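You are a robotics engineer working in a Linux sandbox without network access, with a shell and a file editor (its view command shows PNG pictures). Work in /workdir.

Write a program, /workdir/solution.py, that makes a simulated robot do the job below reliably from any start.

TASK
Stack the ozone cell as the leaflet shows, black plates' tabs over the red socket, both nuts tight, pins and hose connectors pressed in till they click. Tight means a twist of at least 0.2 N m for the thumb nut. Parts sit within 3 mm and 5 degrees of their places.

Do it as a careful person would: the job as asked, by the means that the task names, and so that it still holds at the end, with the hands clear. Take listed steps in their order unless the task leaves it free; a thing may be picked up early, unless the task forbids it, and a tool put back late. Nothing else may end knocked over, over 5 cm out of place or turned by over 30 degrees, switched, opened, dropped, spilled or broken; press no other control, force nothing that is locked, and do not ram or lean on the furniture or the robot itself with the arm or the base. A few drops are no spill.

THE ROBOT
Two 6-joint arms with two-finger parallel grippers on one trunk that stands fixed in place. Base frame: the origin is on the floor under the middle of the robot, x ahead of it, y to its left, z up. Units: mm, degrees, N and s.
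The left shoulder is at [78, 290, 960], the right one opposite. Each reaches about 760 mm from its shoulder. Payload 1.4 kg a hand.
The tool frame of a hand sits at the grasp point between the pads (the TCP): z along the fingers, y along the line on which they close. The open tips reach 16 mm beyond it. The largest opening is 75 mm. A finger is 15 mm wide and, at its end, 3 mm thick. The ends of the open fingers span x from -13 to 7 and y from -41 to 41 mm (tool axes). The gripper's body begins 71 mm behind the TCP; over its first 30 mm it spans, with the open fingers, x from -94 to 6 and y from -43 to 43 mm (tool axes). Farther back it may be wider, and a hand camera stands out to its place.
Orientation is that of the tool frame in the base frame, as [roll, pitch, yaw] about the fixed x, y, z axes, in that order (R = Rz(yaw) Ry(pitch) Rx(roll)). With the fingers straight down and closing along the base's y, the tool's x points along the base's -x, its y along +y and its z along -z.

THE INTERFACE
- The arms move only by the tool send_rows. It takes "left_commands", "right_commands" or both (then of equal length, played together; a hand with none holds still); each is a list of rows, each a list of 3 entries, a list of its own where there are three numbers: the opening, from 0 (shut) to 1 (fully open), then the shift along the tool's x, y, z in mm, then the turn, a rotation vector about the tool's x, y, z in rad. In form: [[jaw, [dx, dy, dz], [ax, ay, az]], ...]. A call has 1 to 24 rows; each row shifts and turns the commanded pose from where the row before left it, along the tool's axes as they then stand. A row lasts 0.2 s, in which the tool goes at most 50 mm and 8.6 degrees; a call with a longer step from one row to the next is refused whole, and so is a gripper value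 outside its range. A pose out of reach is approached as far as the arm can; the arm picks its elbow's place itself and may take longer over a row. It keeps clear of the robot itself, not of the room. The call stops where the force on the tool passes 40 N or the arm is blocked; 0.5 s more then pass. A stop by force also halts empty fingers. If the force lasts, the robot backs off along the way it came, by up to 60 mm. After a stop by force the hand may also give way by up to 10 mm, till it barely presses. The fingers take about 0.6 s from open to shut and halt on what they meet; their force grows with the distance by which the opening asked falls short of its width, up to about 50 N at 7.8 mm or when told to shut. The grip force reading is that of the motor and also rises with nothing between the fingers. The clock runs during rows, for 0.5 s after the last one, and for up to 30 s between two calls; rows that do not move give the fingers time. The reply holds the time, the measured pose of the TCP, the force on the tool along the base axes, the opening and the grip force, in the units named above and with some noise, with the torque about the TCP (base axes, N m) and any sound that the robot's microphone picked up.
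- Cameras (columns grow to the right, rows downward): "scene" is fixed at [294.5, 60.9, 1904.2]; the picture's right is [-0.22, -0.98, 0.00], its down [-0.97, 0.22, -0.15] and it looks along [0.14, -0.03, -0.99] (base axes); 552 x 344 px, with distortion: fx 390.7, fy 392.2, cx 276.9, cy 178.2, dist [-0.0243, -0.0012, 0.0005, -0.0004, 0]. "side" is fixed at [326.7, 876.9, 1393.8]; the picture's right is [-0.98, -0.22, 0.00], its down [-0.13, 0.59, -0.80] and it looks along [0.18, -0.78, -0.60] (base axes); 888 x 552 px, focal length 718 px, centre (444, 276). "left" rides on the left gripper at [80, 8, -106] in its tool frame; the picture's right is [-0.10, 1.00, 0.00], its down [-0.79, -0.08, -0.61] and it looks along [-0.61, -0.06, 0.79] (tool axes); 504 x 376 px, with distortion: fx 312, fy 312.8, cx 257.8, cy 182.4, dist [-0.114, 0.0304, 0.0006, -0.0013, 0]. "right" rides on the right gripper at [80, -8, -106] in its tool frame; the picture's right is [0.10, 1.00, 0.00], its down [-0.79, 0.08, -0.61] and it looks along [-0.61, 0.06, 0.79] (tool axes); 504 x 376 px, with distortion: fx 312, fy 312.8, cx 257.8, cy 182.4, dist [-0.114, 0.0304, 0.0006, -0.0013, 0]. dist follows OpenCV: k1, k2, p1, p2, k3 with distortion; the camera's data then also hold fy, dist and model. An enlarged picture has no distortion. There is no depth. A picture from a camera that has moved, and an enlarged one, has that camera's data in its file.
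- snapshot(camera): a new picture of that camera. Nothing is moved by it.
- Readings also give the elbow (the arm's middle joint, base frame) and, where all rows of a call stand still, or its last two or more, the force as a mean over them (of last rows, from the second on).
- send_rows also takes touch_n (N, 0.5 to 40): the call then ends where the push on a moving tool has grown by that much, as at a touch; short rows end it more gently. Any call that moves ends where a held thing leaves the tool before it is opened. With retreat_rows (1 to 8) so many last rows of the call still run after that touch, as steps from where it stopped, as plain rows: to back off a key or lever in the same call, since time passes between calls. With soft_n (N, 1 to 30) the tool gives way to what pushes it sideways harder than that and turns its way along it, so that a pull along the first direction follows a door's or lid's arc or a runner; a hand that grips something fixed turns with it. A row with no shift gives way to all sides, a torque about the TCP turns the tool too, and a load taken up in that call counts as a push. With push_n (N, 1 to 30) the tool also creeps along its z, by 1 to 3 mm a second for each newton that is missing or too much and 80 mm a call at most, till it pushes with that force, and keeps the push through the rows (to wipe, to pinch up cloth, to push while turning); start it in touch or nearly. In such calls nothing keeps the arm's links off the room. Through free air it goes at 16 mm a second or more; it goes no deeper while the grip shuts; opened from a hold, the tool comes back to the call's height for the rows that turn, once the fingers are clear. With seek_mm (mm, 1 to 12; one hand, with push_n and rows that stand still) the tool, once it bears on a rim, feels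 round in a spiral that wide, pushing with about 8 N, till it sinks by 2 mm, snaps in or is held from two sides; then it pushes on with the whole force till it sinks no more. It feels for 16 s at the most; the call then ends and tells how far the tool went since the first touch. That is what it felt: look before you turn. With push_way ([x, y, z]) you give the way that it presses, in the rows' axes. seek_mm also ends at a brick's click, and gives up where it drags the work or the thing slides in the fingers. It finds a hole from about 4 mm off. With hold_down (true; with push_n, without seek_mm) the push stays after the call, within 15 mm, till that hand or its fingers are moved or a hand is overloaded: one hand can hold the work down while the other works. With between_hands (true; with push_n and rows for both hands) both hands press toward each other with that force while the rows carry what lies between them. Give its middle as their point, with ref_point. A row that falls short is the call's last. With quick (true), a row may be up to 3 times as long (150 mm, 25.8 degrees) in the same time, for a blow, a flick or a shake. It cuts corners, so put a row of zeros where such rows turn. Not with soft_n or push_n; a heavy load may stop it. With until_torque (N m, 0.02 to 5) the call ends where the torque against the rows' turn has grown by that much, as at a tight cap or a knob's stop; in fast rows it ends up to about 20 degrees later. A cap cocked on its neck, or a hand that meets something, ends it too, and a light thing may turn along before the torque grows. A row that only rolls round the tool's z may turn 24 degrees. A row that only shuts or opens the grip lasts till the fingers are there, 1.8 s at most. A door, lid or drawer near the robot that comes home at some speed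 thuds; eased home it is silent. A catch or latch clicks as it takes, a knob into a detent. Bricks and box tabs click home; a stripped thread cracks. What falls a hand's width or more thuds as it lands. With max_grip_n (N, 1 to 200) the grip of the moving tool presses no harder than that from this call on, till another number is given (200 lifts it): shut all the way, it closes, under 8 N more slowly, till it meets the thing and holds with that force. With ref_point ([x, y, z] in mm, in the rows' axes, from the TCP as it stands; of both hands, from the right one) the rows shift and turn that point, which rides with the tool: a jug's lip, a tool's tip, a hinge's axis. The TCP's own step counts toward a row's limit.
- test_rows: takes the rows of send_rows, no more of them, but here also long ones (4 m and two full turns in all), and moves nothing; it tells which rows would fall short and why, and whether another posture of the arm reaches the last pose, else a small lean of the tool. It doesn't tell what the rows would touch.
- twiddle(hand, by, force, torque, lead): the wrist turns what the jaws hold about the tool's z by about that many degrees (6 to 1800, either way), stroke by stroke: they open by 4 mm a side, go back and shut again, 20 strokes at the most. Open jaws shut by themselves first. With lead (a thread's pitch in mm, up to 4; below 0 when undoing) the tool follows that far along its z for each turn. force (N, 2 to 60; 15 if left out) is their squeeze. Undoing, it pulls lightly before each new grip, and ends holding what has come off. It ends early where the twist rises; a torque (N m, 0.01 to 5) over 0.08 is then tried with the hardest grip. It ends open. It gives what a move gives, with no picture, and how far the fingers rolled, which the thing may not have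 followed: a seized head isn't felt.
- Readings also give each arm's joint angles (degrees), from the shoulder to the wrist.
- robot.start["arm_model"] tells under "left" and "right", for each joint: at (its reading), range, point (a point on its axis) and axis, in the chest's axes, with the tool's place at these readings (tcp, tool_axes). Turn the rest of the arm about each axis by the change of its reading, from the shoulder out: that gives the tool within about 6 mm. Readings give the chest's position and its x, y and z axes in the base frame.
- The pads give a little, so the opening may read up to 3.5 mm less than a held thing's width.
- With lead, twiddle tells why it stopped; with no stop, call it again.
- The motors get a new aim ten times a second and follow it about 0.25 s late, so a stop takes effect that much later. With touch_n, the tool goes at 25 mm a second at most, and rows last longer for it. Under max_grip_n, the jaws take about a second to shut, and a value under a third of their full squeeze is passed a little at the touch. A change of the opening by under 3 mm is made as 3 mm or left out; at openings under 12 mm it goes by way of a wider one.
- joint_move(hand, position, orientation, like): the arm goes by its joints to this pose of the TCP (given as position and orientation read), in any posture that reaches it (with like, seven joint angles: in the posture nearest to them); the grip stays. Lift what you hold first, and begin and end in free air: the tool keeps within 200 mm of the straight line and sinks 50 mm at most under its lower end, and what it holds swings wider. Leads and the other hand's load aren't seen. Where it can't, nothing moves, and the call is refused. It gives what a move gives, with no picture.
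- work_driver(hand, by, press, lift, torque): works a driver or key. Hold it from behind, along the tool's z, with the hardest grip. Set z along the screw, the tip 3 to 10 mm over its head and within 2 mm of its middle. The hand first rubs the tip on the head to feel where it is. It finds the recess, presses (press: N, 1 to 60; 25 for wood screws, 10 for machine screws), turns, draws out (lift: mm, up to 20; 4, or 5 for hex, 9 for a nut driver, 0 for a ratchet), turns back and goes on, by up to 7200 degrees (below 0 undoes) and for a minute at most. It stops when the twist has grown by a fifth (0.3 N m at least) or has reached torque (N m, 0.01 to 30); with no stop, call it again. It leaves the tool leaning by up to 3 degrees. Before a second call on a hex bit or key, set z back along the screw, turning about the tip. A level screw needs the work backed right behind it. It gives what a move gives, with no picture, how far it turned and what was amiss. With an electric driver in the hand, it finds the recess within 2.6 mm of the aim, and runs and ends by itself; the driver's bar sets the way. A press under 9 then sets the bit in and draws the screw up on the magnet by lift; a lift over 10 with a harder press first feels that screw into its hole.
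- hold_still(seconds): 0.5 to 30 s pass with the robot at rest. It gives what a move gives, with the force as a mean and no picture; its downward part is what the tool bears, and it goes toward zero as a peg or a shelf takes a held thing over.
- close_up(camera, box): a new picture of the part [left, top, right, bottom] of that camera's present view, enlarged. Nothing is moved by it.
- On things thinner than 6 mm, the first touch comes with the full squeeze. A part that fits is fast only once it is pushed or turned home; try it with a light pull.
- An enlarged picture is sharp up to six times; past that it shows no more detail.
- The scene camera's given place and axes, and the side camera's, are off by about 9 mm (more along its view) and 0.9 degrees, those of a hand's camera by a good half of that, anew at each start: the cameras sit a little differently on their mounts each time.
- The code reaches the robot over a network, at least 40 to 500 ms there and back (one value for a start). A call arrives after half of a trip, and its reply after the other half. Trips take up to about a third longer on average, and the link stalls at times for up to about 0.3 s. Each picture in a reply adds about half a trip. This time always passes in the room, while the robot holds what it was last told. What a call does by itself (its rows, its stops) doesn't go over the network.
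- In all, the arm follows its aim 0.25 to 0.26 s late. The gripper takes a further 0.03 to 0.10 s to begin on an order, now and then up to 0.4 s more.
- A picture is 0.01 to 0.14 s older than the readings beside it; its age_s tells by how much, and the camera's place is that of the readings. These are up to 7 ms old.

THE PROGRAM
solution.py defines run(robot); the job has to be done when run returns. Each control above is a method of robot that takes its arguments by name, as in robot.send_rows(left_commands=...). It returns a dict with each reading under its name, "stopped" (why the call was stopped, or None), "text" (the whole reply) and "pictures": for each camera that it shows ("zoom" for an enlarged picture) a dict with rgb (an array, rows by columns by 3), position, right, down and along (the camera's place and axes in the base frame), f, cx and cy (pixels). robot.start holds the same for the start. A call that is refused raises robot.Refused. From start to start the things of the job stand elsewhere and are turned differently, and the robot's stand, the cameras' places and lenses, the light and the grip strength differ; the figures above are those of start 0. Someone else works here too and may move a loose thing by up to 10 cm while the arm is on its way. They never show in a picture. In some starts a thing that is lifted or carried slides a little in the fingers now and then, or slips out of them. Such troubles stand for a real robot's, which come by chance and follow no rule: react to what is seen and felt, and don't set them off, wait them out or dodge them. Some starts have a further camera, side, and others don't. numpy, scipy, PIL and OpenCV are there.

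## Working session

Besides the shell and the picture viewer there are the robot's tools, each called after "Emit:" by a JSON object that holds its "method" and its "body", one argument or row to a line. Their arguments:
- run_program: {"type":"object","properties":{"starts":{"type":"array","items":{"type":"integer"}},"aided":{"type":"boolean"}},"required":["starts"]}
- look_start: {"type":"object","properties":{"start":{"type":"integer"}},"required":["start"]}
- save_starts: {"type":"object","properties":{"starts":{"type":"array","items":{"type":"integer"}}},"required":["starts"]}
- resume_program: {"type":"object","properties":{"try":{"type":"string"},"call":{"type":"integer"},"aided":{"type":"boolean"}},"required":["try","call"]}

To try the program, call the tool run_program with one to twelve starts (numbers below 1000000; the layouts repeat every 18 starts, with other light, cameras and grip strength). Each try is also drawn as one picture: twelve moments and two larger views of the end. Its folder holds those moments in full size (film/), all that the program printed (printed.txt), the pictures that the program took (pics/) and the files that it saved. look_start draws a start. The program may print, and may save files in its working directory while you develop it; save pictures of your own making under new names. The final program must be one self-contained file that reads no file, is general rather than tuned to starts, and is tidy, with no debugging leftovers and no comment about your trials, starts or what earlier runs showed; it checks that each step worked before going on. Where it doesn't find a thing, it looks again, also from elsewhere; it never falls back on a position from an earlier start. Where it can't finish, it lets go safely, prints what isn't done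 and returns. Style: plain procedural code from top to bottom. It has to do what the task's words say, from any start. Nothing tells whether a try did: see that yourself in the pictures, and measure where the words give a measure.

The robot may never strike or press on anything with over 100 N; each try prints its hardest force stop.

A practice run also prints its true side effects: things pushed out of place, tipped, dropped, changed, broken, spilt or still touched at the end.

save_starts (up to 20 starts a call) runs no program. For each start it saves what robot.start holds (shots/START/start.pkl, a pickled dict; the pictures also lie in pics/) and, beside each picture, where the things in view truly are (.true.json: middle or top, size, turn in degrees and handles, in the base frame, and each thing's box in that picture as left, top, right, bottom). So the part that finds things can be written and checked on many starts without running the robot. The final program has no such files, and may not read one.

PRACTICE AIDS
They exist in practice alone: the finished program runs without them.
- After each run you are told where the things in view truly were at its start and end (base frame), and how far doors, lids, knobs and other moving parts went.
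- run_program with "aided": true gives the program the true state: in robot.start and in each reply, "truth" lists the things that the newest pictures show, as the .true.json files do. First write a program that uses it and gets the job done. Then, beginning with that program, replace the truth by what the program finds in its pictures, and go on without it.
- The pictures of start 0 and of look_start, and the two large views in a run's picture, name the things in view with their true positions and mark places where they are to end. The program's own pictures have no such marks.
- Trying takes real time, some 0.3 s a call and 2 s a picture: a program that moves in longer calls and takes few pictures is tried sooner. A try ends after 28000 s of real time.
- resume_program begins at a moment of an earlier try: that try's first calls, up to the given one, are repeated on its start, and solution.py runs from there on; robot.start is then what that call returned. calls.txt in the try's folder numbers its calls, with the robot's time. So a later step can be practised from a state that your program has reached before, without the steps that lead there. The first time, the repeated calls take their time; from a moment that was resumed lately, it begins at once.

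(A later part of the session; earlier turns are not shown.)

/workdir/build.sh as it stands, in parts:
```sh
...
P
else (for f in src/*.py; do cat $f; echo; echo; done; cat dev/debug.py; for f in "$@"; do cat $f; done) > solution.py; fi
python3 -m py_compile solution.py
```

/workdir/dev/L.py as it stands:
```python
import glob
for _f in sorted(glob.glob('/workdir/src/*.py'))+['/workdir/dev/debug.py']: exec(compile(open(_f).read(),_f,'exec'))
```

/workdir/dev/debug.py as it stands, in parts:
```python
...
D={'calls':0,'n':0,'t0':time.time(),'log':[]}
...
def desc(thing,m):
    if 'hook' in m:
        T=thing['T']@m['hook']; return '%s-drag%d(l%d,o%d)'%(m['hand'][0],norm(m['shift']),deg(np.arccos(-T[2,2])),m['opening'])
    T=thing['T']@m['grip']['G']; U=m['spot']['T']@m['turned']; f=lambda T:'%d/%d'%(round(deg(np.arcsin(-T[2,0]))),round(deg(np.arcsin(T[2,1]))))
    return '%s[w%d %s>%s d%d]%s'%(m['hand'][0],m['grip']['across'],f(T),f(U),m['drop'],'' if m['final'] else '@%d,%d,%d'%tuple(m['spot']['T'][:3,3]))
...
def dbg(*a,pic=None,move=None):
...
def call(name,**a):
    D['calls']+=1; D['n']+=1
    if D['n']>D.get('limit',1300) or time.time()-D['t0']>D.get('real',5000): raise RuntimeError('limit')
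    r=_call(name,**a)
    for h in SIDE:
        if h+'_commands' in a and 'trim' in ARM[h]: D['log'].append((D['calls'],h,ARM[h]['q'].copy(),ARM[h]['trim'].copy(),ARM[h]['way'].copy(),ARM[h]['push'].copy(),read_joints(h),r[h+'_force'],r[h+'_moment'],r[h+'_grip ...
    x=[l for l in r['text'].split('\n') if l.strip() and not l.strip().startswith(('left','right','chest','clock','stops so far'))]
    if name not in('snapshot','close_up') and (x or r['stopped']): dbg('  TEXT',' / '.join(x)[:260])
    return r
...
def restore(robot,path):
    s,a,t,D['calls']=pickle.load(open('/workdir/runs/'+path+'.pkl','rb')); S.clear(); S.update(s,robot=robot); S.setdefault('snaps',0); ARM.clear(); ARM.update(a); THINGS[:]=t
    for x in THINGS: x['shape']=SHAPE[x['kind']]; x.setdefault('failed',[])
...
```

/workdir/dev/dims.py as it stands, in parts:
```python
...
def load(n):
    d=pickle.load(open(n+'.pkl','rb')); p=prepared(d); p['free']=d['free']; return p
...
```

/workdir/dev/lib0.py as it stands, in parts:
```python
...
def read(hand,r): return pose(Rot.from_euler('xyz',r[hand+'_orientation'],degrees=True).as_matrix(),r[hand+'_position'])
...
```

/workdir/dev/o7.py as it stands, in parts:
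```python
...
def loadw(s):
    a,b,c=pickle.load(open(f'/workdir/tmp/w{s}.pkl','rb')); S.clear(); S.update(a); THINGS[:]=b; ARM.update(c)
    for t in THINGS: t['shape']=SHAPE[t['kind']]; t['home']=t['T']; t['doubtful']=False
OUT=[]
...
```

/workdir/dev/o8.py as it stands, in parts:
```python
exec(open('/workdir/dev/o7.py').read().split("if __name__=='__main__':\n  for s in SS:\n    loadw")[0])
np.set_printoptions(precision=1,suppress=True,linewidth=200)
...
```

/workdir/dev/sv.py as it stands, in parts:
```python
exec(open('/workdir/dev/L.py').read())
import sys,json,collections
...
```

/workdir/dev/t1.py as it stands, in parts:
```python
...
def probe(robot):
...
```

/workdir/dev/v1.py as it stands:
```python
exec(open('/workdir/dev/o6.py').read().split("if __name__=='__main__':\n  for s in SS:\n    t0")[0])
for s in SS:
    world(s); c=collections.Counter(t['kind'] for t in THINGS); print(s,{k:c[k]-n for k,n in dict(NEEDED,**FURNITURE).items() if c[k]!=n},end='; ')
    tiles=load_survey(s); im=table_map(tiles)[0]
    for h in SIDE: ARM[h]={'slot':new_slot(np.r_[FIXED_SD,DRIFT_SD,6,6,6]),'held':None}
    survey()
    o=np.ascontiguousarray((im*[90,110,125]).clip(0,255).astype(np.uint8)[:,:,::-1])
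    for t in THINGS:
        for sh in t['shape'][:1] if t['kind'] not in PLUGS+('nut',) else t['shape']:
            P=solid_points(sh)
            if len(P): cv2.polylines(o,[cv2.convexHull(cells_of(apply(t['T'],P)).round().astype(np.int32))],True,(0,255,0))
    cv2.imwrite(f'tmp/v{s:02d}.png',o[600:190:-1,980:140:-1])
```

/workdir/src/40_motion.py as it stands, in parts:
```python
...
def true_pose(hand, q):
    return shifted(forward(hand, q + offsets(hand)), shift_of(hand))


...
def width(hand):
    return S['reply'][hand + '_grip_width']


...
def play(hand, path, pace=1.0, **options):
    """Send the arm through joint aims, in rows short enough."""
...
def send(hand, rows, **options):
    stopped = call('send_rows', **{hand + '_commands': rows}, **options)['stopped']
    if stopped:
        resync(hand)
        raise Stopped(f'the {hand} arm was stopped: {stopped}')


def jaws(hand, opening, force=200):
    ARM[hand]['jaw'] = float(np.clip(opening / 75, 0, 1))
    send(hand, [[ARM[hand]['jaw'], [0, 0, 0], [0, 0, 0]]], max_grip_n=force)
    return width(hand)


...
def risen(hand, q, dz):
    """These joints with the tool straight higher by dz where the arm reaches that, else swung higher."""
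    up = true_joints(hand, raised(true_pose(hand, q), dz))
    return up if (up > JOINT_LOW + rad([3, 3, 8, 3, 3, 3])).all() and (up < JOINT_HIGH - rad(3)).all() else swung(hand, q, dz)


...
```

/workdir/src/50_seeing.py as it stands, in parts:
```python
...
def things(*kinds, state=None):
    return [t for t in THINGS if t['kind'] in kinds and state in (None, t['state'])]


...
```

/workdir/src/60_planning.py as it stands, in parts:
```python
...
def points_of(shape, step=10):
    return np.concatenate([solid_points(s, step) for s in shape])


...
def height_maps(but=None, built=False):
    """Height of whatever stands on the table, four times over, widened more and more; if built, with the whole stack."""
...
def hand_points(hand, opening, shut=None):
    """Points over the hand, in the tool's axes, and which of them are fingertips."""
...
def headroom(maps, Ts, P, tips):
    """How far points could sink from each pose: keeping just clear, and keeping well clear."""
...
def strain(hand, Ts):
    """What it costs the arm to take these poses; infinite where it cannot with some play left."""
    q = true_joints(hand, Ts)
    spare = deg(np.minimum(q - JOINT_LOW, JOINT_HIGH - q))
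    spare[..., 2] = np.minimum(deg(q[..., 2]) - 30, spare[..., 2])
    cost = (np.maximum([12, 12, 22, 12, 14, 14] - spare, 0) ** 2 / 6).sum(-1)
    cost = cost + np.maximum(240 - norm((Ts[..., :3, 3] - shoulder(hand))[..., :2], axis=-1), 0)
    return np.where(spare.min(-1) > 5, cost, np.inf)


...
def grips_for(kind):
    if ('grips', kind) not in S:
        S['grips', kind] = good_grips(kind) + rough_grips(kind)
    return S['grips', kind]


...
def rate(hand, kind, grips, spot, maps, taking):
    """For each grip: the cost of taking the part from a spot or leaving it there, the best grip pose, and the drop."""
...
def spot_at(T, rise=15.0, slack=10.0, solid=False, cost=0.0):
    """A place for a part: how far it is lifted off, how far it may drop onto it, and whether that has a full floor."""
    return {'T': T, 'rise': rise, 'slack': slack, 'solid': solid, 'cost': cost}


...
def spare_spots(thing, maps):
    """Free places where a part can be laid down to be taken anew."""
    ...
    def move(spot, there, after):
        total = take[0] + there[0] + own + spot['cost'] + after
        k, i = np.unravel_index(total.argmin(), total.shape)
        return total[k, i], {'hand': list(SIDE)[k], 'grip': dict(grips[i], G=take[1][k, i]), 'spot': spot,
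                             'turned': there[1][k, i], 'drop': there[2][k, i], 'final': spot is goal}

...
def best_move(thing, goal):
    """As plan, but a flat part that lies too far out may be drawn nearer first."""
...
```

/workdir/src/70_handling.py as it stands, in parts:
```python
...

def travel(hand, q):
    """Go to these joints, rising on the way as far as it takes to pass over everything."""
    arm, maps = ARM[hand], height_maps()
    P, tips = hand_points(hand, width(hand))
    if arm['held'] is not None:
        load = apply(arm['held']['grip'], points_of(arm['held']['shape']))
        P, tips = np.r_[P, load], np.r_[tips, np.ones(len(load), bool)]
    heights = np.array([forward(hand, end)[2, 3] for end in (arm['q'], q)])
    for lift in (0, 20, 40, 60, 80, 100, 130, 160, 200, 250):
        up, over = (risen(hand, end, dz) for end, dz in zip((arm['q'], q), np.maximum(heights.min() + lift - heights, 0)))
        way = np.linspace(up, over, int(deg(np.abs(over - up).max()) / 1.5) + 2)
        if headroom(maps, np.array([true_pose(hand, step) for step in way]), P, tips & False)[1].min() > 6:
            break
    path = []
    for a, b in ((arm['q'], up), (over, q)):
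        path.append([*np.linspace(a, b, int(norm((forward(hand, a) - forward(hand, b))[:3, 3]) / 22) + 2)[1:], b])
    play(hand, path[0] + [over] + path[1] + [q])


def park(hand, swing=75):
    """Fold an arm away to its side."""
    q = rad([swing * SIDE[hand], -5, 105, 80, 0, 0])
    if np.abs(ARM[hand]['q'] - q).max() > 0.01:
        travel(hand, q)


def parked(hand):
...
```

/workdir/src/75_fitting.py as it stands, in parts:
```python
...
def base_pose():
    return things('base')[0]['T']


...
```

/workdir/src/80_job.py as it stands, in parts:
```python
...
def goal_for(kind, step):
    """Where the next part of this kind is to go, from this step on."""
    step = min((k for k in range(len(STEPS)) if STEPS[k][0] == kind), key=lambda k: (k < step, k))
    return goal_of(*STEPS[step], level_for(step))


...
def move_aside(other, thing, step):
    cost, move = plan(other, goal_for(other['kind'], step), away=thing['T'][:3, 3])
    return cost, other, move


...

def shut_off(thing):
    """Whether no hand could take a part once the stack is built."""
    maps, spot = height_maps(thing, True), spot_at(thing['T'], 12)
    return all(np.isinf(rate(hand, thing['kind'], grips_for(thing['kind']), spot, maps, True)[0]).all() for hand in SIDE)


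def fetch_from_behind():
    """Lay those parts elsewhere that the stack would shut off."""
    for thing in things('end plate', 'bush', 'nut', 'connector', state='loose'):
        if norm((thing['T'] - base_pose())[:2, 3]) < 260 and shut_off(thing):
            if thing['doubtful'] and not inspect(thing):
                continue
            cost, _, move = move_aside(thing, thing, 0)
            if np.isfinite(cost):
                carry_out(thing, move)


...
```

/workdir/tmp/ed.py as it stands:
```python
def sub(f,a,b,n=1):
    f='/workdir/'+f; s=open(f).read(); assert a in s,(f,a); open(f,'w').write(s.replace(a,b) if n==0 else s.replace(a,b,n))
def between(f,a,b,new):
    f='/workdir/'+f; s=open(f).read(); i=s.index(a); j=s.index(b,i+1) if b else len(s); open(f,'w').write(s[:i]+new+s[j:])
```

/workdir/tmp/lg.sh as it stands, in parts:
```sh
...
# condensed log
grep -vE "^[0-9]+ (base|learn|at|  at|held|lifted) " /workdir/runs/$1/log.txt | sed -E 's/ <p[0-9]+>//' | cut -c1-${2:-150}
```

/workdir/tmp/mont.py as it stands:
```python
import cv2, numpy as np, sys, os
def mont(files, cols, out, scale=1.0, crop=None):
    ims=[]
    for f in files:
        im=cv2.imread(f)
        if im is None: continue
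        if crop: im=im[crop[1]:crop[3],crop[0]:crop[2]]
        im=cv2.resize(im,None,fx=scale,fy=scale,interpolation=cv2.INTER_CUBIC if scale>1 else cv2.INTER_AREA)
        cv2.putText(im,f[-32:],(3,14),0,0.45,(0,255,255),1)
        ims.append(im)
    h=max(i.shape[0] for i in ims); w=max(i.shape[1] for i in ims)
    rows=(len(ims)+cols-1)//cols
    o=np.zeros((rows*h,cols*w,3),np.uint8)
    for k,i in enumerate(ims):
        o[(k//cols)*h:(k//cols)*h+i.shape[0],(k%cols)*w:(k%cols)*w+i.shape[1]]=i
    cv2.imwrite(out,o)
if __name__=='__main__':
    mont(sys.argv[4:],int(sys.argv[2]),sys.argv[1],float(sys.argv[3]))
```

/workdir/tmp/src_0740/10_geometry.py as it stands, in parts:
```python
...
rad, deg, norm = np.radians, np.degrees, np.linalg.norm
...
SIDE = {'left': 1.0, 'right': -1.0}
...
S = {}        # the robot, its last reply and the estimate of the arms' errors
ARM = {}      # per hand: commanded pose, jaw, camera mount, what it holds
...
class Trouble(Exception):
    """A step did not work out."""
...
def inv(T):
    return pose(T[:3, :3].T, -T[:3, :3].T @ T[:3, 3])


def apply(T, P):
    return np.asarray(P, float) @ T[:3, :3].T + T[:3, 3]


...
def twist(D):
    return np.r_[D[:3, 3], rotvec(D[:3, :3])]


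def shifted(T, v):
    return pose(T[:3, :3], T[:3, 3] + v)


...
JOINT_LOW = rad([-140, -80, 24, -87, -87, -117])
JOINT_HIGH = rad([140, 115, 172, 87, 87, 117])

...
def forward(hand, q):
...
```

Emit:
{"method": "run_program", "body": {
  "starts": [36,37,39,41,43,48]
}}

```text
start 36: the program ran to its end; ended at 299 s after 285 calls; force stops 0; side effects: none; picture: runs/041_start36/film.png
truly, at the start (base frame, mm): cell gasket middle [444.0, 368.0, 759.0], turned -89.0 degrees; anode plate middle [610.0, 387.0, 758.0], turned -89.0 degrees; cell gasket middle [527.0, 369.0, 759.0], turned -89.0 degrees; cathode plate middle [693.0, 388.0, 758.0], turned -89.0 degrees; cell gasket middle [400.0, -180.0, 759.0], turned -90.0 degrees; anode plate middle [649.0, -163.0, 758.0], turned -90.0 degrees; cell gasket middle [483.0, -180.0, 759.0], turned -90.0 degrees; cathode plate middle [566.0, -163.0, 758.0], turned -90.0 degrees; cell gasket middle [717.0, 22.0, 759.0], turned -90.0 degrees; end plate middle [667.0, 190.0, 749.0], turned 94.0 degrees; spacer bush middle [481.0, -63.0, 745.0], turned 43.0 degrees; spacer bush middle [380.0, 376.0, 745.0], turned -109.0 degrees; thumb nut middle [440.0, -18.0, 748.0], turned 90.0 degrees; hose connector middle [364.0, -434.0, 748.0], turned -147.0 degrees; red terminal pin middle [471.0, -353.0, 787.0], turned -158.0 degrees; thumb nut middle [413.0, 33.0, 748.0], turned 88.0 degrees
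truly, at the end (base frame, mm): cell gasket middle [444.0, 368.0, 759.0], turned -89.0 degrees; anode plate middle [610.0, 387.0, 758.0], turned -89.0 degrees; cell gasket middle [527.0, 369.0, 759.0], turned -89.0 degrees; cathode plate middle [693.0, 388.0, 758.0], turned -89.0 degrees; cell gasket middle [400.0, -180.0, 759.0], turned -90.0 degrees; anode plate middle [649.0, -163.0, 758.0], turned -90.0 degrees; cell gasket middle [483.0, -180.0, 759.0], turned -90.0 degrees; cathode plate middle [566.0, -163.0, 758.0], turned -90.0 degrees; cell gasket middle [717.0, 22.0, 759.0], turned -90.0 degrees; end plate middle [667.0, 190.0, 749.0], turned 94.0 degrees; spacer bush middle [481.0, -63.0, 745.0], turned 43.0 degrees; spacer bush middle [380.0, 376.0, 745.0], turned -109.0 degrees; thumb nut middle [440.0, -18.0, 748.0], turned 90.0 degrees; hose connector middle [364.0, -434.0, 748.0], turned -147.0 degrees; red terminal pin middle [471.0, -353.0, 787.0], turned -158.0 degrees; thumb nut middle [413.0, 33.0, 748.0], turned 88.0 degrees

start 37: the program ran to its end; ended at 152 s after 60 calls; force stops 0; side effects: none; picture: runs/041_start37/film.png
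truly, at the start (base frame, mm): cell gasket middle [73.0, 570.0, 759.0], turned -43.0 degrees; anode plate middle [175.0, 702.0, 758.0], turned -43.0 degrees; cell gasket middle [130.0, 631.0, 759.0], turned -43.0 degrees; cathode plate middle [232.0, 763.0, 758.0], turned -43.0 degrees; cell gasket middle [469.0, 103.0, 759.0], turned -45.0 degrees; anode plate middle [632.0, 292.0, 758.0], turned -45.0 degrees; cell gasket middle [527.0, 162.0, 759.0], turned -45.0 degrees; cathode plate middle [574.0, 233.0, 758.0], turned -45.0 degrees; cell gasket middle [507.0, 428.0, 759.0], turned -49.0 degrees; end plate middle [380.0, 576.0, 749.0], turned -32.0 degrees; spacer bush middle [401.0, 212.0, 745.0], turned -82.0 degrees; spacer bush middle [196.0, 487.0, 745.0], turned 144.0 degrees; thumb nut middle [225.0, 369.0, 748.0], turned -77.0 degrees; hose connector middle [641.0, 230.0, 756.0], turned 124.0 degrees; red terminal pin middle [687.0, 117.0, 787.0], turned -134.0 degrees; thumb nut middle [282.0, 339.0, 748.0], turned -20.0 degrees
truly, at the end (base frame, mm): cell gasket middle [73.0, 570.0, 759.0], turned -43.0 degrees; anode plate middle [175.0, 702.0, 758.0], turned -43.0 degrees; cell gasket middle [130.0, 631.0, 759.0], turned -43.0 degrees; cathode plate middle [232.0, 763.0, 758.0], turned -43.0 degrees; cell gasket middle [469.0, 103.0, 759.0], turned -45.0 degrees; anode plate middle [632.0, 292.0, 758.0], turned -45.0 degrees; cell gasket middle [527.0, 162.0, 759.0], turned -45.0 degrees; cathode plate middle [574.0, 233.0, 758.0], turned -45.0 degrees; cell gasket middle [507.0, 428.0, 759.0], turned -49.0 degrees; end plate middle [380.0, 576.0, 749.0], turned -32.0 degrees; spacer bush middle [401.0, 212.0, 745.0], turned -82.0 degrees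; spacer bush middle [196.0, 487.0, 745.0], turned 144.0 degrees; thumb nut middle [225.0, 369.0, 748.0], turned -77.0 degrees; hose connector middle [641.0, 230.0, 756.0], turned 124.0 degrees; red terminal pin middle [687.0, 117.0, 787.0], turned -134.0 degrees; thumb nut middle [282.0, 339.0, 748.0], turned -20.0 degrees

start 39: the program ran to its end; ended at 145 s after 57 calls; force stops 0; side effects: none; picture: runs/041_start39/film.png
truly, at the start (base frame, mm): cell gasket middle [423.0, 344.0, 759.0], turned -83.0 degrees; anode plate middle [586.0, 381.0, 758.0], turned -83.0 degrees; cell gasket middle [505.0, 354.0, 759.0], turned -83.0 degrees; cathode plate middle [668.0, 391.0, 758.0], turned -83.0 degrees; cell gasket middle [360.0, -225.0, 759.0], turned -93.0 degrees; anode plate middle [609.0, -221.0, 758.0], turned -93.0 degrees; cell gasket middle [443.0, -229.0, 759.0], turned -93.0 degrees; cathode plate middle [526.0, -217.0, 758.0], turned -93.0 degrees; cell gasket middle [649.0, -41.0, 759.0], turned -84.0 degrees; end plate middle [646.0, 152.0, 749.0], turned -100.0 degrees; spacer bush middle [311.0, -60.0, 745.0], turned -103.0 degrees; spacer bush middle [528.0, 245.0, 745.0], turned -51.0 degrees; thumb nut middle [408.0, 181.0, 748.0], turned 127.0 degrees; hose connector middle [514.0, -432.0, 748.0], turned 176.0 degrees; red terminal pin middle [500.0, -375.0, 787.0], turned -180.0 degrees; thumb nut middle [305.0, 55.0, 748.0], turned -125.0 degrees
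truly, at the end (base frame, mm): cell gasket middle [423.0, 344.0, 759.0], turned -83.0 degrees; anode plate middle [586.0, 381.0, 758.0], turned -83.0 degrees; cell gasket middle [505.0, 354.0, 759.0], turned -83.0 degrees; cathode plate middle [668.0, 391.0, 758.0], turned -83.0 degrees; cell gasket middle [360.0, -225.0, 759.0], turned -93.0 degrees; anode plate middle [609.0, -221.0, 758.0], turned -93.0 degrees; cell gasket middle [443.0, -229.0, 759.0], turned -93.0 degrees; cathode plate middle [526.0, -217.0, 758.0], turned -93.0 degrees; cell gasket middle [379.0, -50.0, 742.0], turned -60.0 degrees; end plate middle [646.0, 152.0, 749.0], turned -100.0 degrees; spacer bush middle [311.0, -60.0, 745.0], turned -103.0 degrees; spacer bush middle [528.0, 245.0, 745.0], turned -51.0 degrees; thumb nut middle [408.0, 181.0, 748.0], turned 127.0 degrees; hose connector middle [514.0, -432.0, 748.0], turned 176.0 degrees; red terminal pin middle [500.0, -375.0, 787.0], turned -180.0 degrees; thumb nut middle [305.0, 55.0, 748.0], turned -125.0 degrees

start 41: the program ran to its end; ended at 153 s after 57 calls; force stops 0; side effects: none; picture: runs/041_start41/film.png
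truly, at the start (base frame, mm): cell gasket middle [437.0, 288.0, 759.0], turned -81.0 degrees; anode plate middle [599.0, 329.0, 758.0], turned -81.0 degrees; cell gasket middle [519.0, 300.0, 759.0], turned -81.0 degrees; cathode plate middle [681.0, 341.0, 758.0], turned -81.0 degrees; cell gasket middle [404.0, -304.0, 759.0], turned -90.0 degrees; anode plate middle [653.0, -286.0, 758.0], turned -90.0 degrees; cell gasket middle [487.0, -304.0, 759.0], turned -90.0 degrees; cathode plate middle [570.0, -286.0, 758.0], turned -90.0 degrees; cell gasket middle [665.0, -90.0, 759.0], turned -90.0 degrees; end plate middle [675.0, 77.0, 749.0], turned -93.0 degrees; spacer bush middle [558.0, 169.0, 745.0], turned -117.0 degrees; spacer bush middle [422.0, 58.0, 745.0], turned 164.0 degrees; thumb nut middle [401.0, -6.0, 748.0], turned 7.0 degrees; hose connector middle [722.0, -352.0, 748.0], turned 55.0 degrees; red terminal pin middle [515.0, -458.0, 787.0], turned -158.0 degrees; thumb nut middle [373.0, 87.0, 748.0], turned -16.0 degrees
truly, at the end (base frame, mm): cell gasket middle [437.0, 288.0, 759.0], turned -81.0 degrees; anode plate middle [599.0, 329.0, 758.0], turned -81.0 degrees; cell gasket middle [519.0, 300.0, 759.0], turned -81.0 degrees; cathode plate middle [681.0, 341.0, 758.0], turned -81.0 degrees; cell gasket middle [404.0, -304.0, 759.0], turned -90.0 degrees; anode plate middle [653.0, -286.0, 758.0], turned -90.0 degrees; cell gasket middle [487.0, -304.0, 759.0], turned -90.0 degrees; cathode plate middle [570.0, -286.0, 758.0], turned -90.0 degrees; cell gasket middle [627.0, -505.0, 742.0], turned -150.0 degrees; end plate middle [675.0, 77.0, 749.0], turned -93.0 degrees; spacer bush middle [558.0, 169.0, 745.0], turned -117.0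 degrees; spacer bush middle [422.0, 58.0, 745.0], turned 164.0 degrees; thumb nut middle [401.0, -6.0, 748.0], turned 7.0 degrees; hose connector middle [722.0, -352.0, 748.0], turned 55.0 degrees; red terminal pin middle [515.0, -458.0, 787.0], turned -158.0 degrees; thumb nut middle [373.0, 87.0, 748.0], turned -16.0 degrees

start 43: the program ran to its end; ended at 180 s after 70 calls; force stops 0; side effects: none; picture: runs/041_start43/film.png
truly, at the start (base frame, mm): cell gasket middle [346.0, 364.0, 759.0], turned -97.0 degrees; anode plate middle [513.0, 361.0, 758.0], turned -97.0 degrees; cell gasket middle [428.0, 354.0, 759.0], turned -97.0 degrees; cathode plate middle [595.0, 351.0, 758.0], turned -97.0 degrees; cell gasket middle [356.0, -249.0, 759.0], turned -90.0 degrees; anode plate middle [604.0, -231.0, 758.0], turned -90.0 degrees; cell gasket middle [439.0, -249.0, 759.0], turned -90.0 degrees; cathode plate middle [521.0, -232.0, 758.0], turned -90.0 degrees; cell gasket middle [611.0, -44.0, 759.0], turned -81.0 degrees; end plate middle [626.0, 128.0, 749.0], turned -77.0 degrees; spacer bush middle [397.0, 165.0, 745.0], turned 16.0 degrees; spacer bush middle [403.0, 85.0, 745.0], turned 28.0 degrees; thumb nut middle [397.0, -6.0, 748.0], turned -176.0 degrees; hose connector middle [644.0, -184.0, 748.0], turned 117.0 degrees; red terminal pin middle [519.0, -415.0, 787.0], turned 166.0 degrees; thumb nut middle [334.0, 15.0, 748.0], turned 30.0 degrees
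truly, at the end (base frame, mm): cell gasket middle [346.0, 364.0, 759.0], turned -97.0 degrees; anode plate middle [513.0, 361.0, 758.0], turned -97.0 degrees; cell gasket middle [428.0, 354.0, 759.0], turned -97.0 degrees; cathode plate middle [595.0, 351.0, 758.0], turned -97.0 degrees; cell gasket middle [356.0, -249.0, 759.0], turned -90.0 degrees; anode plate middle [600.0, -219.0, 758.0], turned -107.0 degrees; cell gasket middle [439.0, -249.0, 759.0], turned -90.0 degrees; cathode plate middle [522.0, -232.0, 758.0], turned -90.0 degrees; cell gasket middle [380.0, -97.0, 742.0], turned -30.0 degrees; end plate middle [626.0, 128.0, 749.0], turned -77.0 degrees; spacer bush middle [397.0, 165.0, 745.0], turned 16.0 degrees; spacer bush middle [403.0, 85.0, 745.0], turned 28.0 degrees; thumb nut middle [397.0, -6.0, 748.0], turned -176.0 degrees; hose connector middle [644.0, -186.0, 748.0], turned -155.0 degrees; red terminal pin middle [519.0, -415.0, 787.0], turned 166.0 degrees; thumb nut middle [334.0, 15.0, 748.0], turned 30.0 degrees

start 48: the program ran to its end; ended at 166 s after 60 calls; force stops 0; side effects: none; picture: runs/041_start48/film.png
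truly, at the start (base frame, mm): cell gasket middle [369.0, 422.0, 759.0], turned -93.0 degrees; anode plate middle [535.0, 431.0, 758.0], turned -93.0 degrees; cell gasket middle [452.0, 418.0, 759.0], turned -93.0 degrees; cathode plate middle [618.0, 426.0, 758.0], turned -93.0 degrees; cell gasket middle [404.0, -167.0, 759.0], turned -101.0 degrees; anode plate middle [652.0, -197.0, 758.0], turned -101.0 degrees; cell gasket middle [486.0, -183.0, 759.0], turned -101.0 degrees; cathode plate middle [570.0, -182.0, 758.0], turned -101.0 degrees; cell gasket middle [606.0, 23.0, 759.0], turned -95.0 degrees; end plate middle [669.0, 191.0, 749.0], turned -91.0 degrees; spacer bush middle [387.0, 160.0, 745.0], turned 160.0 degrees; spacer bush middle [343.0, 207.0, 745.0], turned -124.0 degrees; thumb nut middle [382.0, 85.0, 748.0], turned -52.0 degrees; hose connector middle [356.0, -334.0, 748.0], turned 103.0 degrees; red terminal pin middle [492.0, -328.0, 787.0], turned 179.0 degrees; thumb nut middle [317.0, -60.0, 748.0], turned -169.0 degrees
truly, at the end (base frame, mm): cell gasket middle [369.0, 422.0, 759.0], turned -93.0 degrees; anode plate middle [535.0, 431.0, 758.0], turned -93.0 degrees; cell gasket middle [452.0, 418.0, 759.0], turned -93.0 degrees; cathode plate middle [618.0, 426.0, 758.0], turned -93.0 degrees; cell gasket middle [404.0, -167.0, 759.0], turned -101.0 degrees; anode plate middle [652.0, -197.0, 758.0], turned -101.0 degrees; cell gasket middle [486.0, -183.0, 759.0], turned -101.0 degrees; cathode plate middle [570.0, -182.0, 758.0], turned -101.0 degrees; cell gasket middle [606.0, 23.0, 759.0], turned -95.0 degrees; end plate middle [669.0, 191.0, 749.0], turned -91.0 degrees; spacer bush middle [387.0, 160.0, 745.0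], turned 160.0 degrees; spacer bush middle [343.0, 207.0, 745.0], turned -124.0 degrees; thumb nut middle [382.0, 85.0, 748.0], turned -52.0 degrees; hose connector middle [356.0, -334.0, 748.0], turned 103.0 degrees; red terminal pin middle [492.0, -328.0, 787.0], turned 179.0 degrees; thumb nut middle [317.0, -60.0, 748.0], turned -169.0 degrees
```

```bash
cd /workdir; for s in 36 37 39 41 43 48; do echo "== $s"; grep -vE "^[0-9]+ (base|near|learn|CK|look|held)" runs/041_start$s/log.txt | sed -E 's/ <p[0-9]+>//' | cut -c1-330 | head -14; done; python3 - <<'P'
import pickle
o=pickle.load(open('/workdir/runs/041_start36/probe.pkl','rb')); print(o[0][1][:500]); print(o[30][1][:300])
P
```

```text
== 36
35 missing () 23
40 inspect connector (0.60 0.27 0.52 0.24) [434. -290.4 748. ] [1. -0.1 0. ]
40 move 0 connector [434. -290.4 748. ] r[w16 45/0>45/0 d0]@403,110,748
46 down 0.54 [-2.7 0.3 0.5] (-4.90 0.00 8.50)
68 inspect connector (0.58 0.35 0.54 0.27) [396.6 102. 748. ] [-0.5 0.9 -0. ]
71 real (53.3 10 112 17 48.4 0) [53.6 10.5 111.7 17.5 48.3 0.9] right joints allow a turn about the tool's z of: [120.0, -120.0]
72 real (53.3 20 118 17 48.4 76.6) [53.6 20.2 118. 16.6 48.6 76.2] right joints allow a turn about the tool's z of: [40.0, -200.0]
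73 real (53.3 25 120 17 48.4 76.6) [53.7 25.4 119.7 17. 48.6 76.9] right joints allow a turn about the tool's z of: [40.0, -200.0]
74 real (0 0 100 70 0 0) [-0.1 -0.1 100.3 69.6 0. 0.1] right joints allow a turn about the tool's z of: [120.0, -120.0]
== 37
35 missing () 23
39 inspect connector (0.62 0.33 0.53 0.32) [681.1 10.2 747.9] [-0.6 -0.8 -0. ]
39 move 0 connector [681.1 10.2 747.9] r[w16 50/0>50/0 d0]@624,-56,748
46 down 0.39 [-1. 0.3 0.4] (-3.60 -1.60 1.30)
60 inspect connector (0.67 0.42 0.64 0.35) [624.7 -61. 748. ] [-1. 0.3 -0. ]
== 39
36 missing () 23
36 move 0 gasket [647.3 -41.5 757. ] r[w29 40/0>40/0 d5]@378,-49,740
41 down 0.25 [-0.1 0.9 0.2] (0.10 1.10 0.50)
53 inspect gasket (0.94 0.32 0.82 0.88 0.88 0.80 0.88 0.29 0.27 0.37 0.36 0.34) [376. -49.7 740.1] [-0. -0. 1.]
57 inspect connector (0.58 0.33 0.48 0.26) [533.9 -434.9 747.9] [-1. 0.1 -0. ]
== 41
35 missing () 23
35 move 0 gasket [662.3 -87.8 757.2] r[w29 35/-5>35/-5 d8]@627,-502,740
40 down -0.14 [-0.2 -1. -0.1] (-0.40 -0.40 0.90)
52 inspect gasket (1.00 0.60 0.54 0.94 0.63 0.39 0.38 -0.06 0.35 0.28 0.51 -0.06) [626.4 -505.2 740. ] [0. 0. 1.]
52 move 0 connector [699.2 -362.9 749.5] r[w16 43/-15>45/0 d0]@400,154,748
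== 43
35 missing () 23
35 move 0 gasket [612.4 -40.8 757. ] r[w29 35/0>35/0 d4]@380,-91,740
40 down -1.23 [-1.7 0.4 -1.2] (0.10 0.60 1.00)
52 inspect gasket (0.96 0.49 0.81 0.89 0.89 0.89 0.88 0.38 0.40 0.36 0.29 0.46) [378.8 -94.3 740.4] [-0. 0. 1.]
52 move 0 connector [657.8 -201.6 746.9] r[w10 -4/-30>-5/0 d0]@359,78,748
61 down 16.5 [15.7 4.7 16.5] (-2.90 -0.90 5.90)
61 TROUBLE the fingers do not get down beside the connector
== 48
31 missing () 23
38 inspect connector (0.57 0.33 0.52 0.18) [346.9 118.2 748. ] [0.4 -0.9 0. ]
38 move 0 connector [346.9 118.2 748. ] l[w47 20/0>5/0 d0]@394,-10,748
45 down 1.41 [0.2 0.5 1.4] (-0.50 -0.30 5.60)
60 inspect connector (0.50 0.28 0.42 0.25) [393.3 -7.2 747.9] [-0.5 0.9 -0. ]
every row is in reach
every row is in reach
```

```bash
cd /workdir && cat > tmp/a.py <<'P'
exec(open('/workdir/dev/L.py').read())
o=pickle.load(open('/workdir/runs/041_start36/probe.pkl','rb'))
bad=[(t,r) for t,r in o if 'every row' not in r]; print(len(o),len(bad))
for t,r in bad[:7]: print(deg(t[1]) if t[0]=='r' else t, r[:330].replace('\n','|'))
print([t for t,r in bad if t[0]!='r'])
restore(None,'040_start25/ck_16'); S['mat']=np.array([[-600,-300],[600,-300],[600,250],[-600,250]],np.float32)
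import json
for n in sorted(glob.glob('runs/040_start25/p9[01]*.pkl')):
    d=pickle.load(open(n,'rb')); print(n[-8:],deg(d['q']))
P
python3 tmp/a.py; sed -n '/^892 /,/^916 /p' runs/040_start25/log.txt | cut -c1-120;  sed -n '903,919p' runs/040_start25/calls.txt | awk '{printf "%s:%s ",$1,$2}'
```

```text
211 10
[ 76.   47.6  96.4   2.5  19.2 -97. ] right hand would fall short: row 6 (row 6: the arm would meet the robot's body; short by 23.0 mm and 4.0 degrees; no clear posture reaches the last pose from here; it does with the tool turned by [-8.0, 12.0, 2.0] degrees about the base axes)
[ -8.8 -14.6 165.4  -8.8 -44.6  -7.7] right hand would fall short: row 6 (row 6: the arm would meet the robot's body; short by 39.0 mm and 10.0 degrees; no clear posture reaches the last pose from here; it does with the tool turned by [-12.0, 8.0, -2.0] degrees about the base axes)
[ 73.5  54.7  67.8  69.3   4.9 -87.1] right hand would fall short: row 6 (row 6: the arm would meet the robot's body; short by 38.0 mm and 8.0 degrees; no clear posture reaches the last pose from here; it does with the tool turned by [5.0, 14.0, -3.0] degrees about the base axes)
[ 40.   20.8 159.  -41.4 -21.6   0.2] right hand would fall short: row 6 (row 6: the arm would meet the robot's body; short by 14.0 mm and 3.0 degrees; no clear posture reaches the last pose from here; it does with the tool turned by [-12.0, 8.0, 4.0] degrees about the base axes)
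[ 73.7  38.7 128.6  22.9  44.9 -46. ] right hand would fall short: row 6 (row 6: the arm would meet the robot's body; short by 37.0 mm and 12.0 degrees; no clear posture reaches the last pose from here; it does with the tool turned by [-10.0, 21.0, -19.0] degrees about the base axes)
[ 74.2  24.  121.1  10.   37.5  90.6] right hand would fall short: row 6 (row 6: the arm would meet the robot's body; short by 72.0 mm and 7.0 degrees; no clear posture reaches the last pose from here; it does with the tool turned by [-5.0, 14.0, -1.0] degrees about the base axes)
[75.8 57.4 59.8 38.4 36.3 32.1] right hand would fall short: row 6 (row 6: the arm would meet the robot's body; short by 37.0 mm and 3.0 degrees; no clear posture reaches the last pose from here; it does with the tool turned by [1.0, 14.0, 4.0] degrees about the base axes)
[]
p908.pkl [  50.2   28.7  116.2   37.     8.7 -102.4]
p909.pkl [  50.2   28.7  116.2   37.     8.7 -102.4]
892 move 17 connector [658.8 -199.2 747.9] r[w10 -4/-30>-5/0 d0]@361,-102,748
897 look connector (0.69 343 3.89) [658.5 -199.2 747.9] <p897>
903 down 1.24 [-1.1 1.1 1.2] (-2.90 -0.80 3.90)
908 base () (0.69 343 3.89) [-0.9 -0.1 0.6 -2.6 -3.8 1.4] <p908>
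909 held connector (0.47 0.51) 535 [-4.2 0.3 2.8 -0.5 3.8 0.5] 8.40
909 near <p909>
916 move 17 connector [358.7 -103.3 748. ] r[w16 45/0>-45/0 d0]
903:2525.5 904:2526.7 905:2529.0 906:2530.8 907:2535.5 908:2535.8 909:2536.3 910:2541.5 911:2544.4 912:2545.9 913:2547.3 914:2548.8 915:2550.3 916:2552.9 917:2554.5 918:2559.8 919:2560.8 
```

```bash
cd /workdir && grep -E "look|held" runs/041_start43/log.txt | tail -2; ls runs/041_start43/p0[56]*.jpg; cat > tmp/a.py <<'P'
exec(open('/workdir/dev/L.py').read())
o=pickle.load(open('/workdir/runs/041_start36/probe.pkl','rb'))
ok=np.array([deg(t[1]) for t,r in o if t[0]=='r' and 'every row' in r]); bad=np.array([deg(t[1]) for t,r in o if t[0]=='r' and 'every row' not in r])
print(np.sort(ok[:,0])[-12:],np.sort(ok[:,2])[-8:]); print(bad[7:])
restore(None,'041_start36/ck_start'); print(apply(base_pose(),np.c_[S['mat'],0*S['mat'][:,0]])[::3,:2].astype(int).tolist())
t=things('end plate')[0]; print(shut_off(t),len(spare_spots(t,height_maps(t))))
c,_,m=move_aside(t,t,0); print(c,desc(t,m))
g=max(things('gasket'),key=lambda t:t['T'][0,3]); c,m=best_move(g,goal_for('gasket',8)); print(c,desc(g,m))
t['state']='lost'; c,m=best_move(g,goal_for('gasket',8)); print(c,desc(g,m))
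P
python3 tmp/a.py; python3 tmp/mont.py tmp/v105.png 2 0.7 $(ls runs/041_start43/p05[5-9].jpg | tail -1) runs/040_start25/p876.jpg
```

```text
45 held gasket (0.89 0.91) 299 [0.2 0.3 -0.7 0.6 0.3 -1.2] 28.1
57 look connector (0.67 332 0.31) [656.7 -202.1 748.5] <p057>
runs/041_start43/p052.jpg
runs/041_start43/p057.jpg
[66.1 66.3 67.  67.1 67.4 67.5 68.  68.2 71.7 72.9 75.4 77.3] [146.7 148.4 149.  153.1 157.4 157.5 159.4 161.2]
[[  77.6   41.3   93.4   38.5   14.4 -105.3]
 [  63.1   28.6  126.1   47.8   16.1  -96.9]
 [  52.3   23.3  156.2   22.6   45.3  -84.9]]
[[779, 678], [939, 624], [951, 618], [927, -335], [828, -513], [330, -513], [324, -473], [321, -147], [321, 604], [330, 678]]
False 128
156.28885709010322 l[w58 40/0>40/0 d0]@432,534,740
inf l[w10 -35/-5>-35/-5 d24]
inf l[w10 -35/-5>-35/-5 d24]
```

View /workdir/tmp/v105.png

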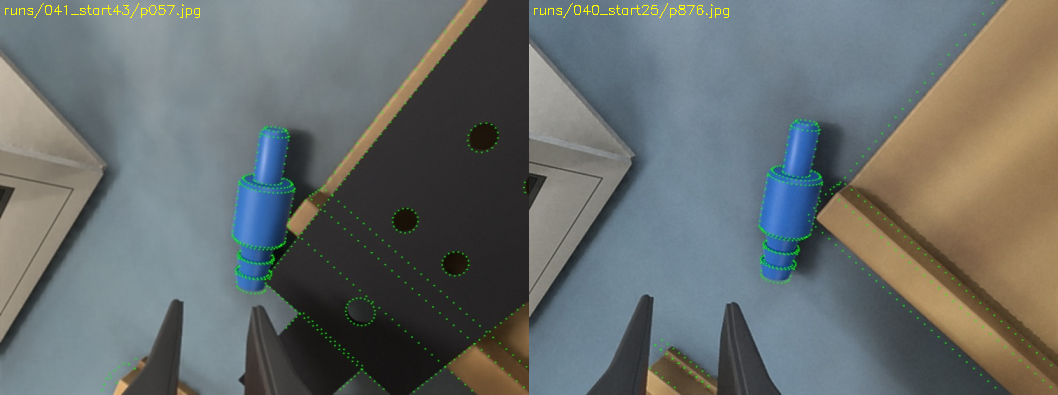

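```bash
cd /workdir && python3 - <<'P'
import sys; sys.path.insert(0,'tmp')
from ed import *
sub('src/10_geometry.py','JOINT_HIGH = rad([140, 115, 172,','JOINT_HIGH = rad([140, 115, 164,')
f='src/60_planning.py'
sub(f,'''    spare[..., 2] = np.minimum(deg(q[..., 2]) - 30, spare[..., 2])
''','''    spare[..., 0] = np.minimum(deg(q[..., 0]) * SIDE[hand] + 75, spare[..., 0])
    spare[..., 2] = np.minimum(deg(q[..., 2]) - 30, spare[..., 2])
''')
f='src/40_motion.py'
sub(f,'''    stopped = call('send_rows', **{hand + '_commands': rows}, **options)['stopped']
    if stopped:
''','''    reply = call('send_rows', **{hand + '_commands': rows}, **options)
    stopped = reply['stopped'] or 'short' in reply['text'] and 'it fell short'
    if stopped:
''')
sub(f,'''def jaws(''','''def passable(hand, path):
    """Whether the robot finds these joint aims clear of its own body."""
    poses = [ARM[hand]['sent']] + [forward(hand, q) for q in path]
    moves = [twist(inv(a) @ b) for a, b in zip(poses, poses[1:])]
    rows = [[ARM[hand]['jaw'], move[:3].tolist(), move[3:].tolist()] for move in moves]
    return 'short' not in S['robot'].test_rows(**{hand + '_commands': rows})['text']


def jaws(''')
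f='src/70_handling.py'
between(f,'def travel','def park','''def travel(hand, q):
    """Go to these joints, rising as far as it takes to pass over everything, and swinging out round the robot's body."""
    arm, maps = ARM[hand], height_maps()
    P, tips = hand_points(hand, width(hand))
    if arm['held'] is not None:
        P = np.r_[P, apply(arm['held']['grip'], points_of(arm['held']['shape']))]
    heights = np.array([forward(hand, end)[2, 3] for end in (arm['q'], q)])
    for swing in rad([0, 20, 40]):
        for lift in (0, 20, 40, 60, 80, 100, 130, 160, 200, 250):
            up, over = (risen(hand, end, dz) for end, dz in zip((arm['q'], q), np.maximum(heights.min() + lift - heights, 0)))
            share = np.linspace(0, 1, int(deg(np.abs(over - up).max() + 2 * swing) / 1.5) + 2)
            way = up + np.outer(share, over - up)
            way[:, 0] += SIDE[hand] * swing * np.sin(np.pi * share)
            if headroom(maps, np.array([true_pose(hand, step) for step in way]), P, np.zeros(len(P), bool))[1].min() > 6:
                break
        if passable(hand, [*way[np.linspace(0, len(way) - 1, 20).astype(int)], q]):
            break
    else:
        raise Trouble(f'the {hand} arm finds no way past the body')
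    path = []
    for a, b in ((arm['q'], up), (over, q)):
        path.append([*np.linspace(a, b, int(norm((forward(hand, a) - forward(hand, b))[:3, 3]) / 22) + 2)[1:], b])
    play(hand, path[0] + list(way[::4]) * bool(swing) + [over] + path[1] + [q])


''')
f='src/80_job.py'
between(f,'def shut_off','def fetch_from','''def shut_off(thing):
    """Whether a part could hardly be taken once the stack is built."""
    maps, grips = height_maps(thing, True), grips_for(thing['kind'])
    spots = [spot_at(shifted(thing['T'], base_pose()[:3, 1] * d), 12) for d in (-8, 8)]
    return any(all(np.isinf(rate(hand, thing['kind'], grips, spot, maps, True)[0]).all() for hand in SIDE) for spot in spots)


''')
sub('dev/debug.py',"x=[l for l in r['text'].split('\\n') if l.strip() and not l.strip().startswith(('left','right','chest','clock','stops so far'))]","x=[l for l in r['text'].split('\\n') if l.strip() and ('short' in l or not l.strip().startswith(('left','right','chest','clock','stops so far')))]")
open('dev/debug.py','a').write('''_passable=passable
def passable(hand,path):
    D['calls']+=1; ok=_passable(hand,path)
    if not ok: dbg('BODY',hand,deg(path[0]),deg(path[-1]))
    return ok
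''')
sub('dev/o7.py',"t['doubtful']=False","t['doubtful']=False; t['failed']=[]")
P
grep -c test_rows runs/041_start36/calls.txt; tail -1 runs/041_start36/calls.txt
(python3 dev/v1.py 0 1 2 3 4 5 6 7 8; timeout 500 python3 dev/o7.py 0 1 2 3 4 5 6 7 8 > tmp/o7a.txt 2>&1) & (python3 dev/v1.py 9 10 11 12 13 14 15 16 17; timeout 500 python3 dev/o7.py 9 10 11 12 13 14 15 16 17 > tmp/o7b.txt 2>&1); wait; echo; bash tmp/o7s.sh PRE,FAIL | cut -c1-260
```

```text
211
285 298.6 s send_rows
0 {}; 1 {'gasket': -1}; 2 {}; 3 {}; 4 {}; 5 {}; 6 {}; 7 {}; 8 {}; 9 {}; 10 {}; 11 {}; 12 {}; 13 {}; 14 {}; 15 {}; 16 {}; 17 {}; 
0 88s rel 4 drag 3 
1 35s rel 2 drag 0 gasket MISSING FAIL
2 30s rel 1 drag 2 
3 59s rel 2 drag 1 
4 9s rel 1 drag 0 
5 37s rel 3 drag 3 == 5 37s PRE end(675,77)l[w58 45/0>45/0 d0]@508,485,740
6 40s rel 3 drag 2 == 6 40s PRE end(623,142)l[w58 30/0>30/0 d0]@380,219,740
7 33s rel 1 drag 0 
8 28s rel 0 drag 0 
9 71s rel 4 drag 1 == 9 71s PRE end(613,125)l[w58 30/0>30/0 d0]@420,444,740
10 23s rel 2 drag 4 
11 77s rel 3 drag 0 
12 54s rel 2 drag 2 
13 66s rel 4 drag 0 == 13 66s PRE end(653,226)l[w58 35/0>35/0 d0]@382,546,740
14 49s rel 1 drag 1 
15 36s rel 2 drag 2 
16 8s rel 0 drag 1 
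17 19s rel 3 drag 2 == 17 19s PRE end(619,135)l[w58 30/0>30/0 d0]@380,-48,740
```

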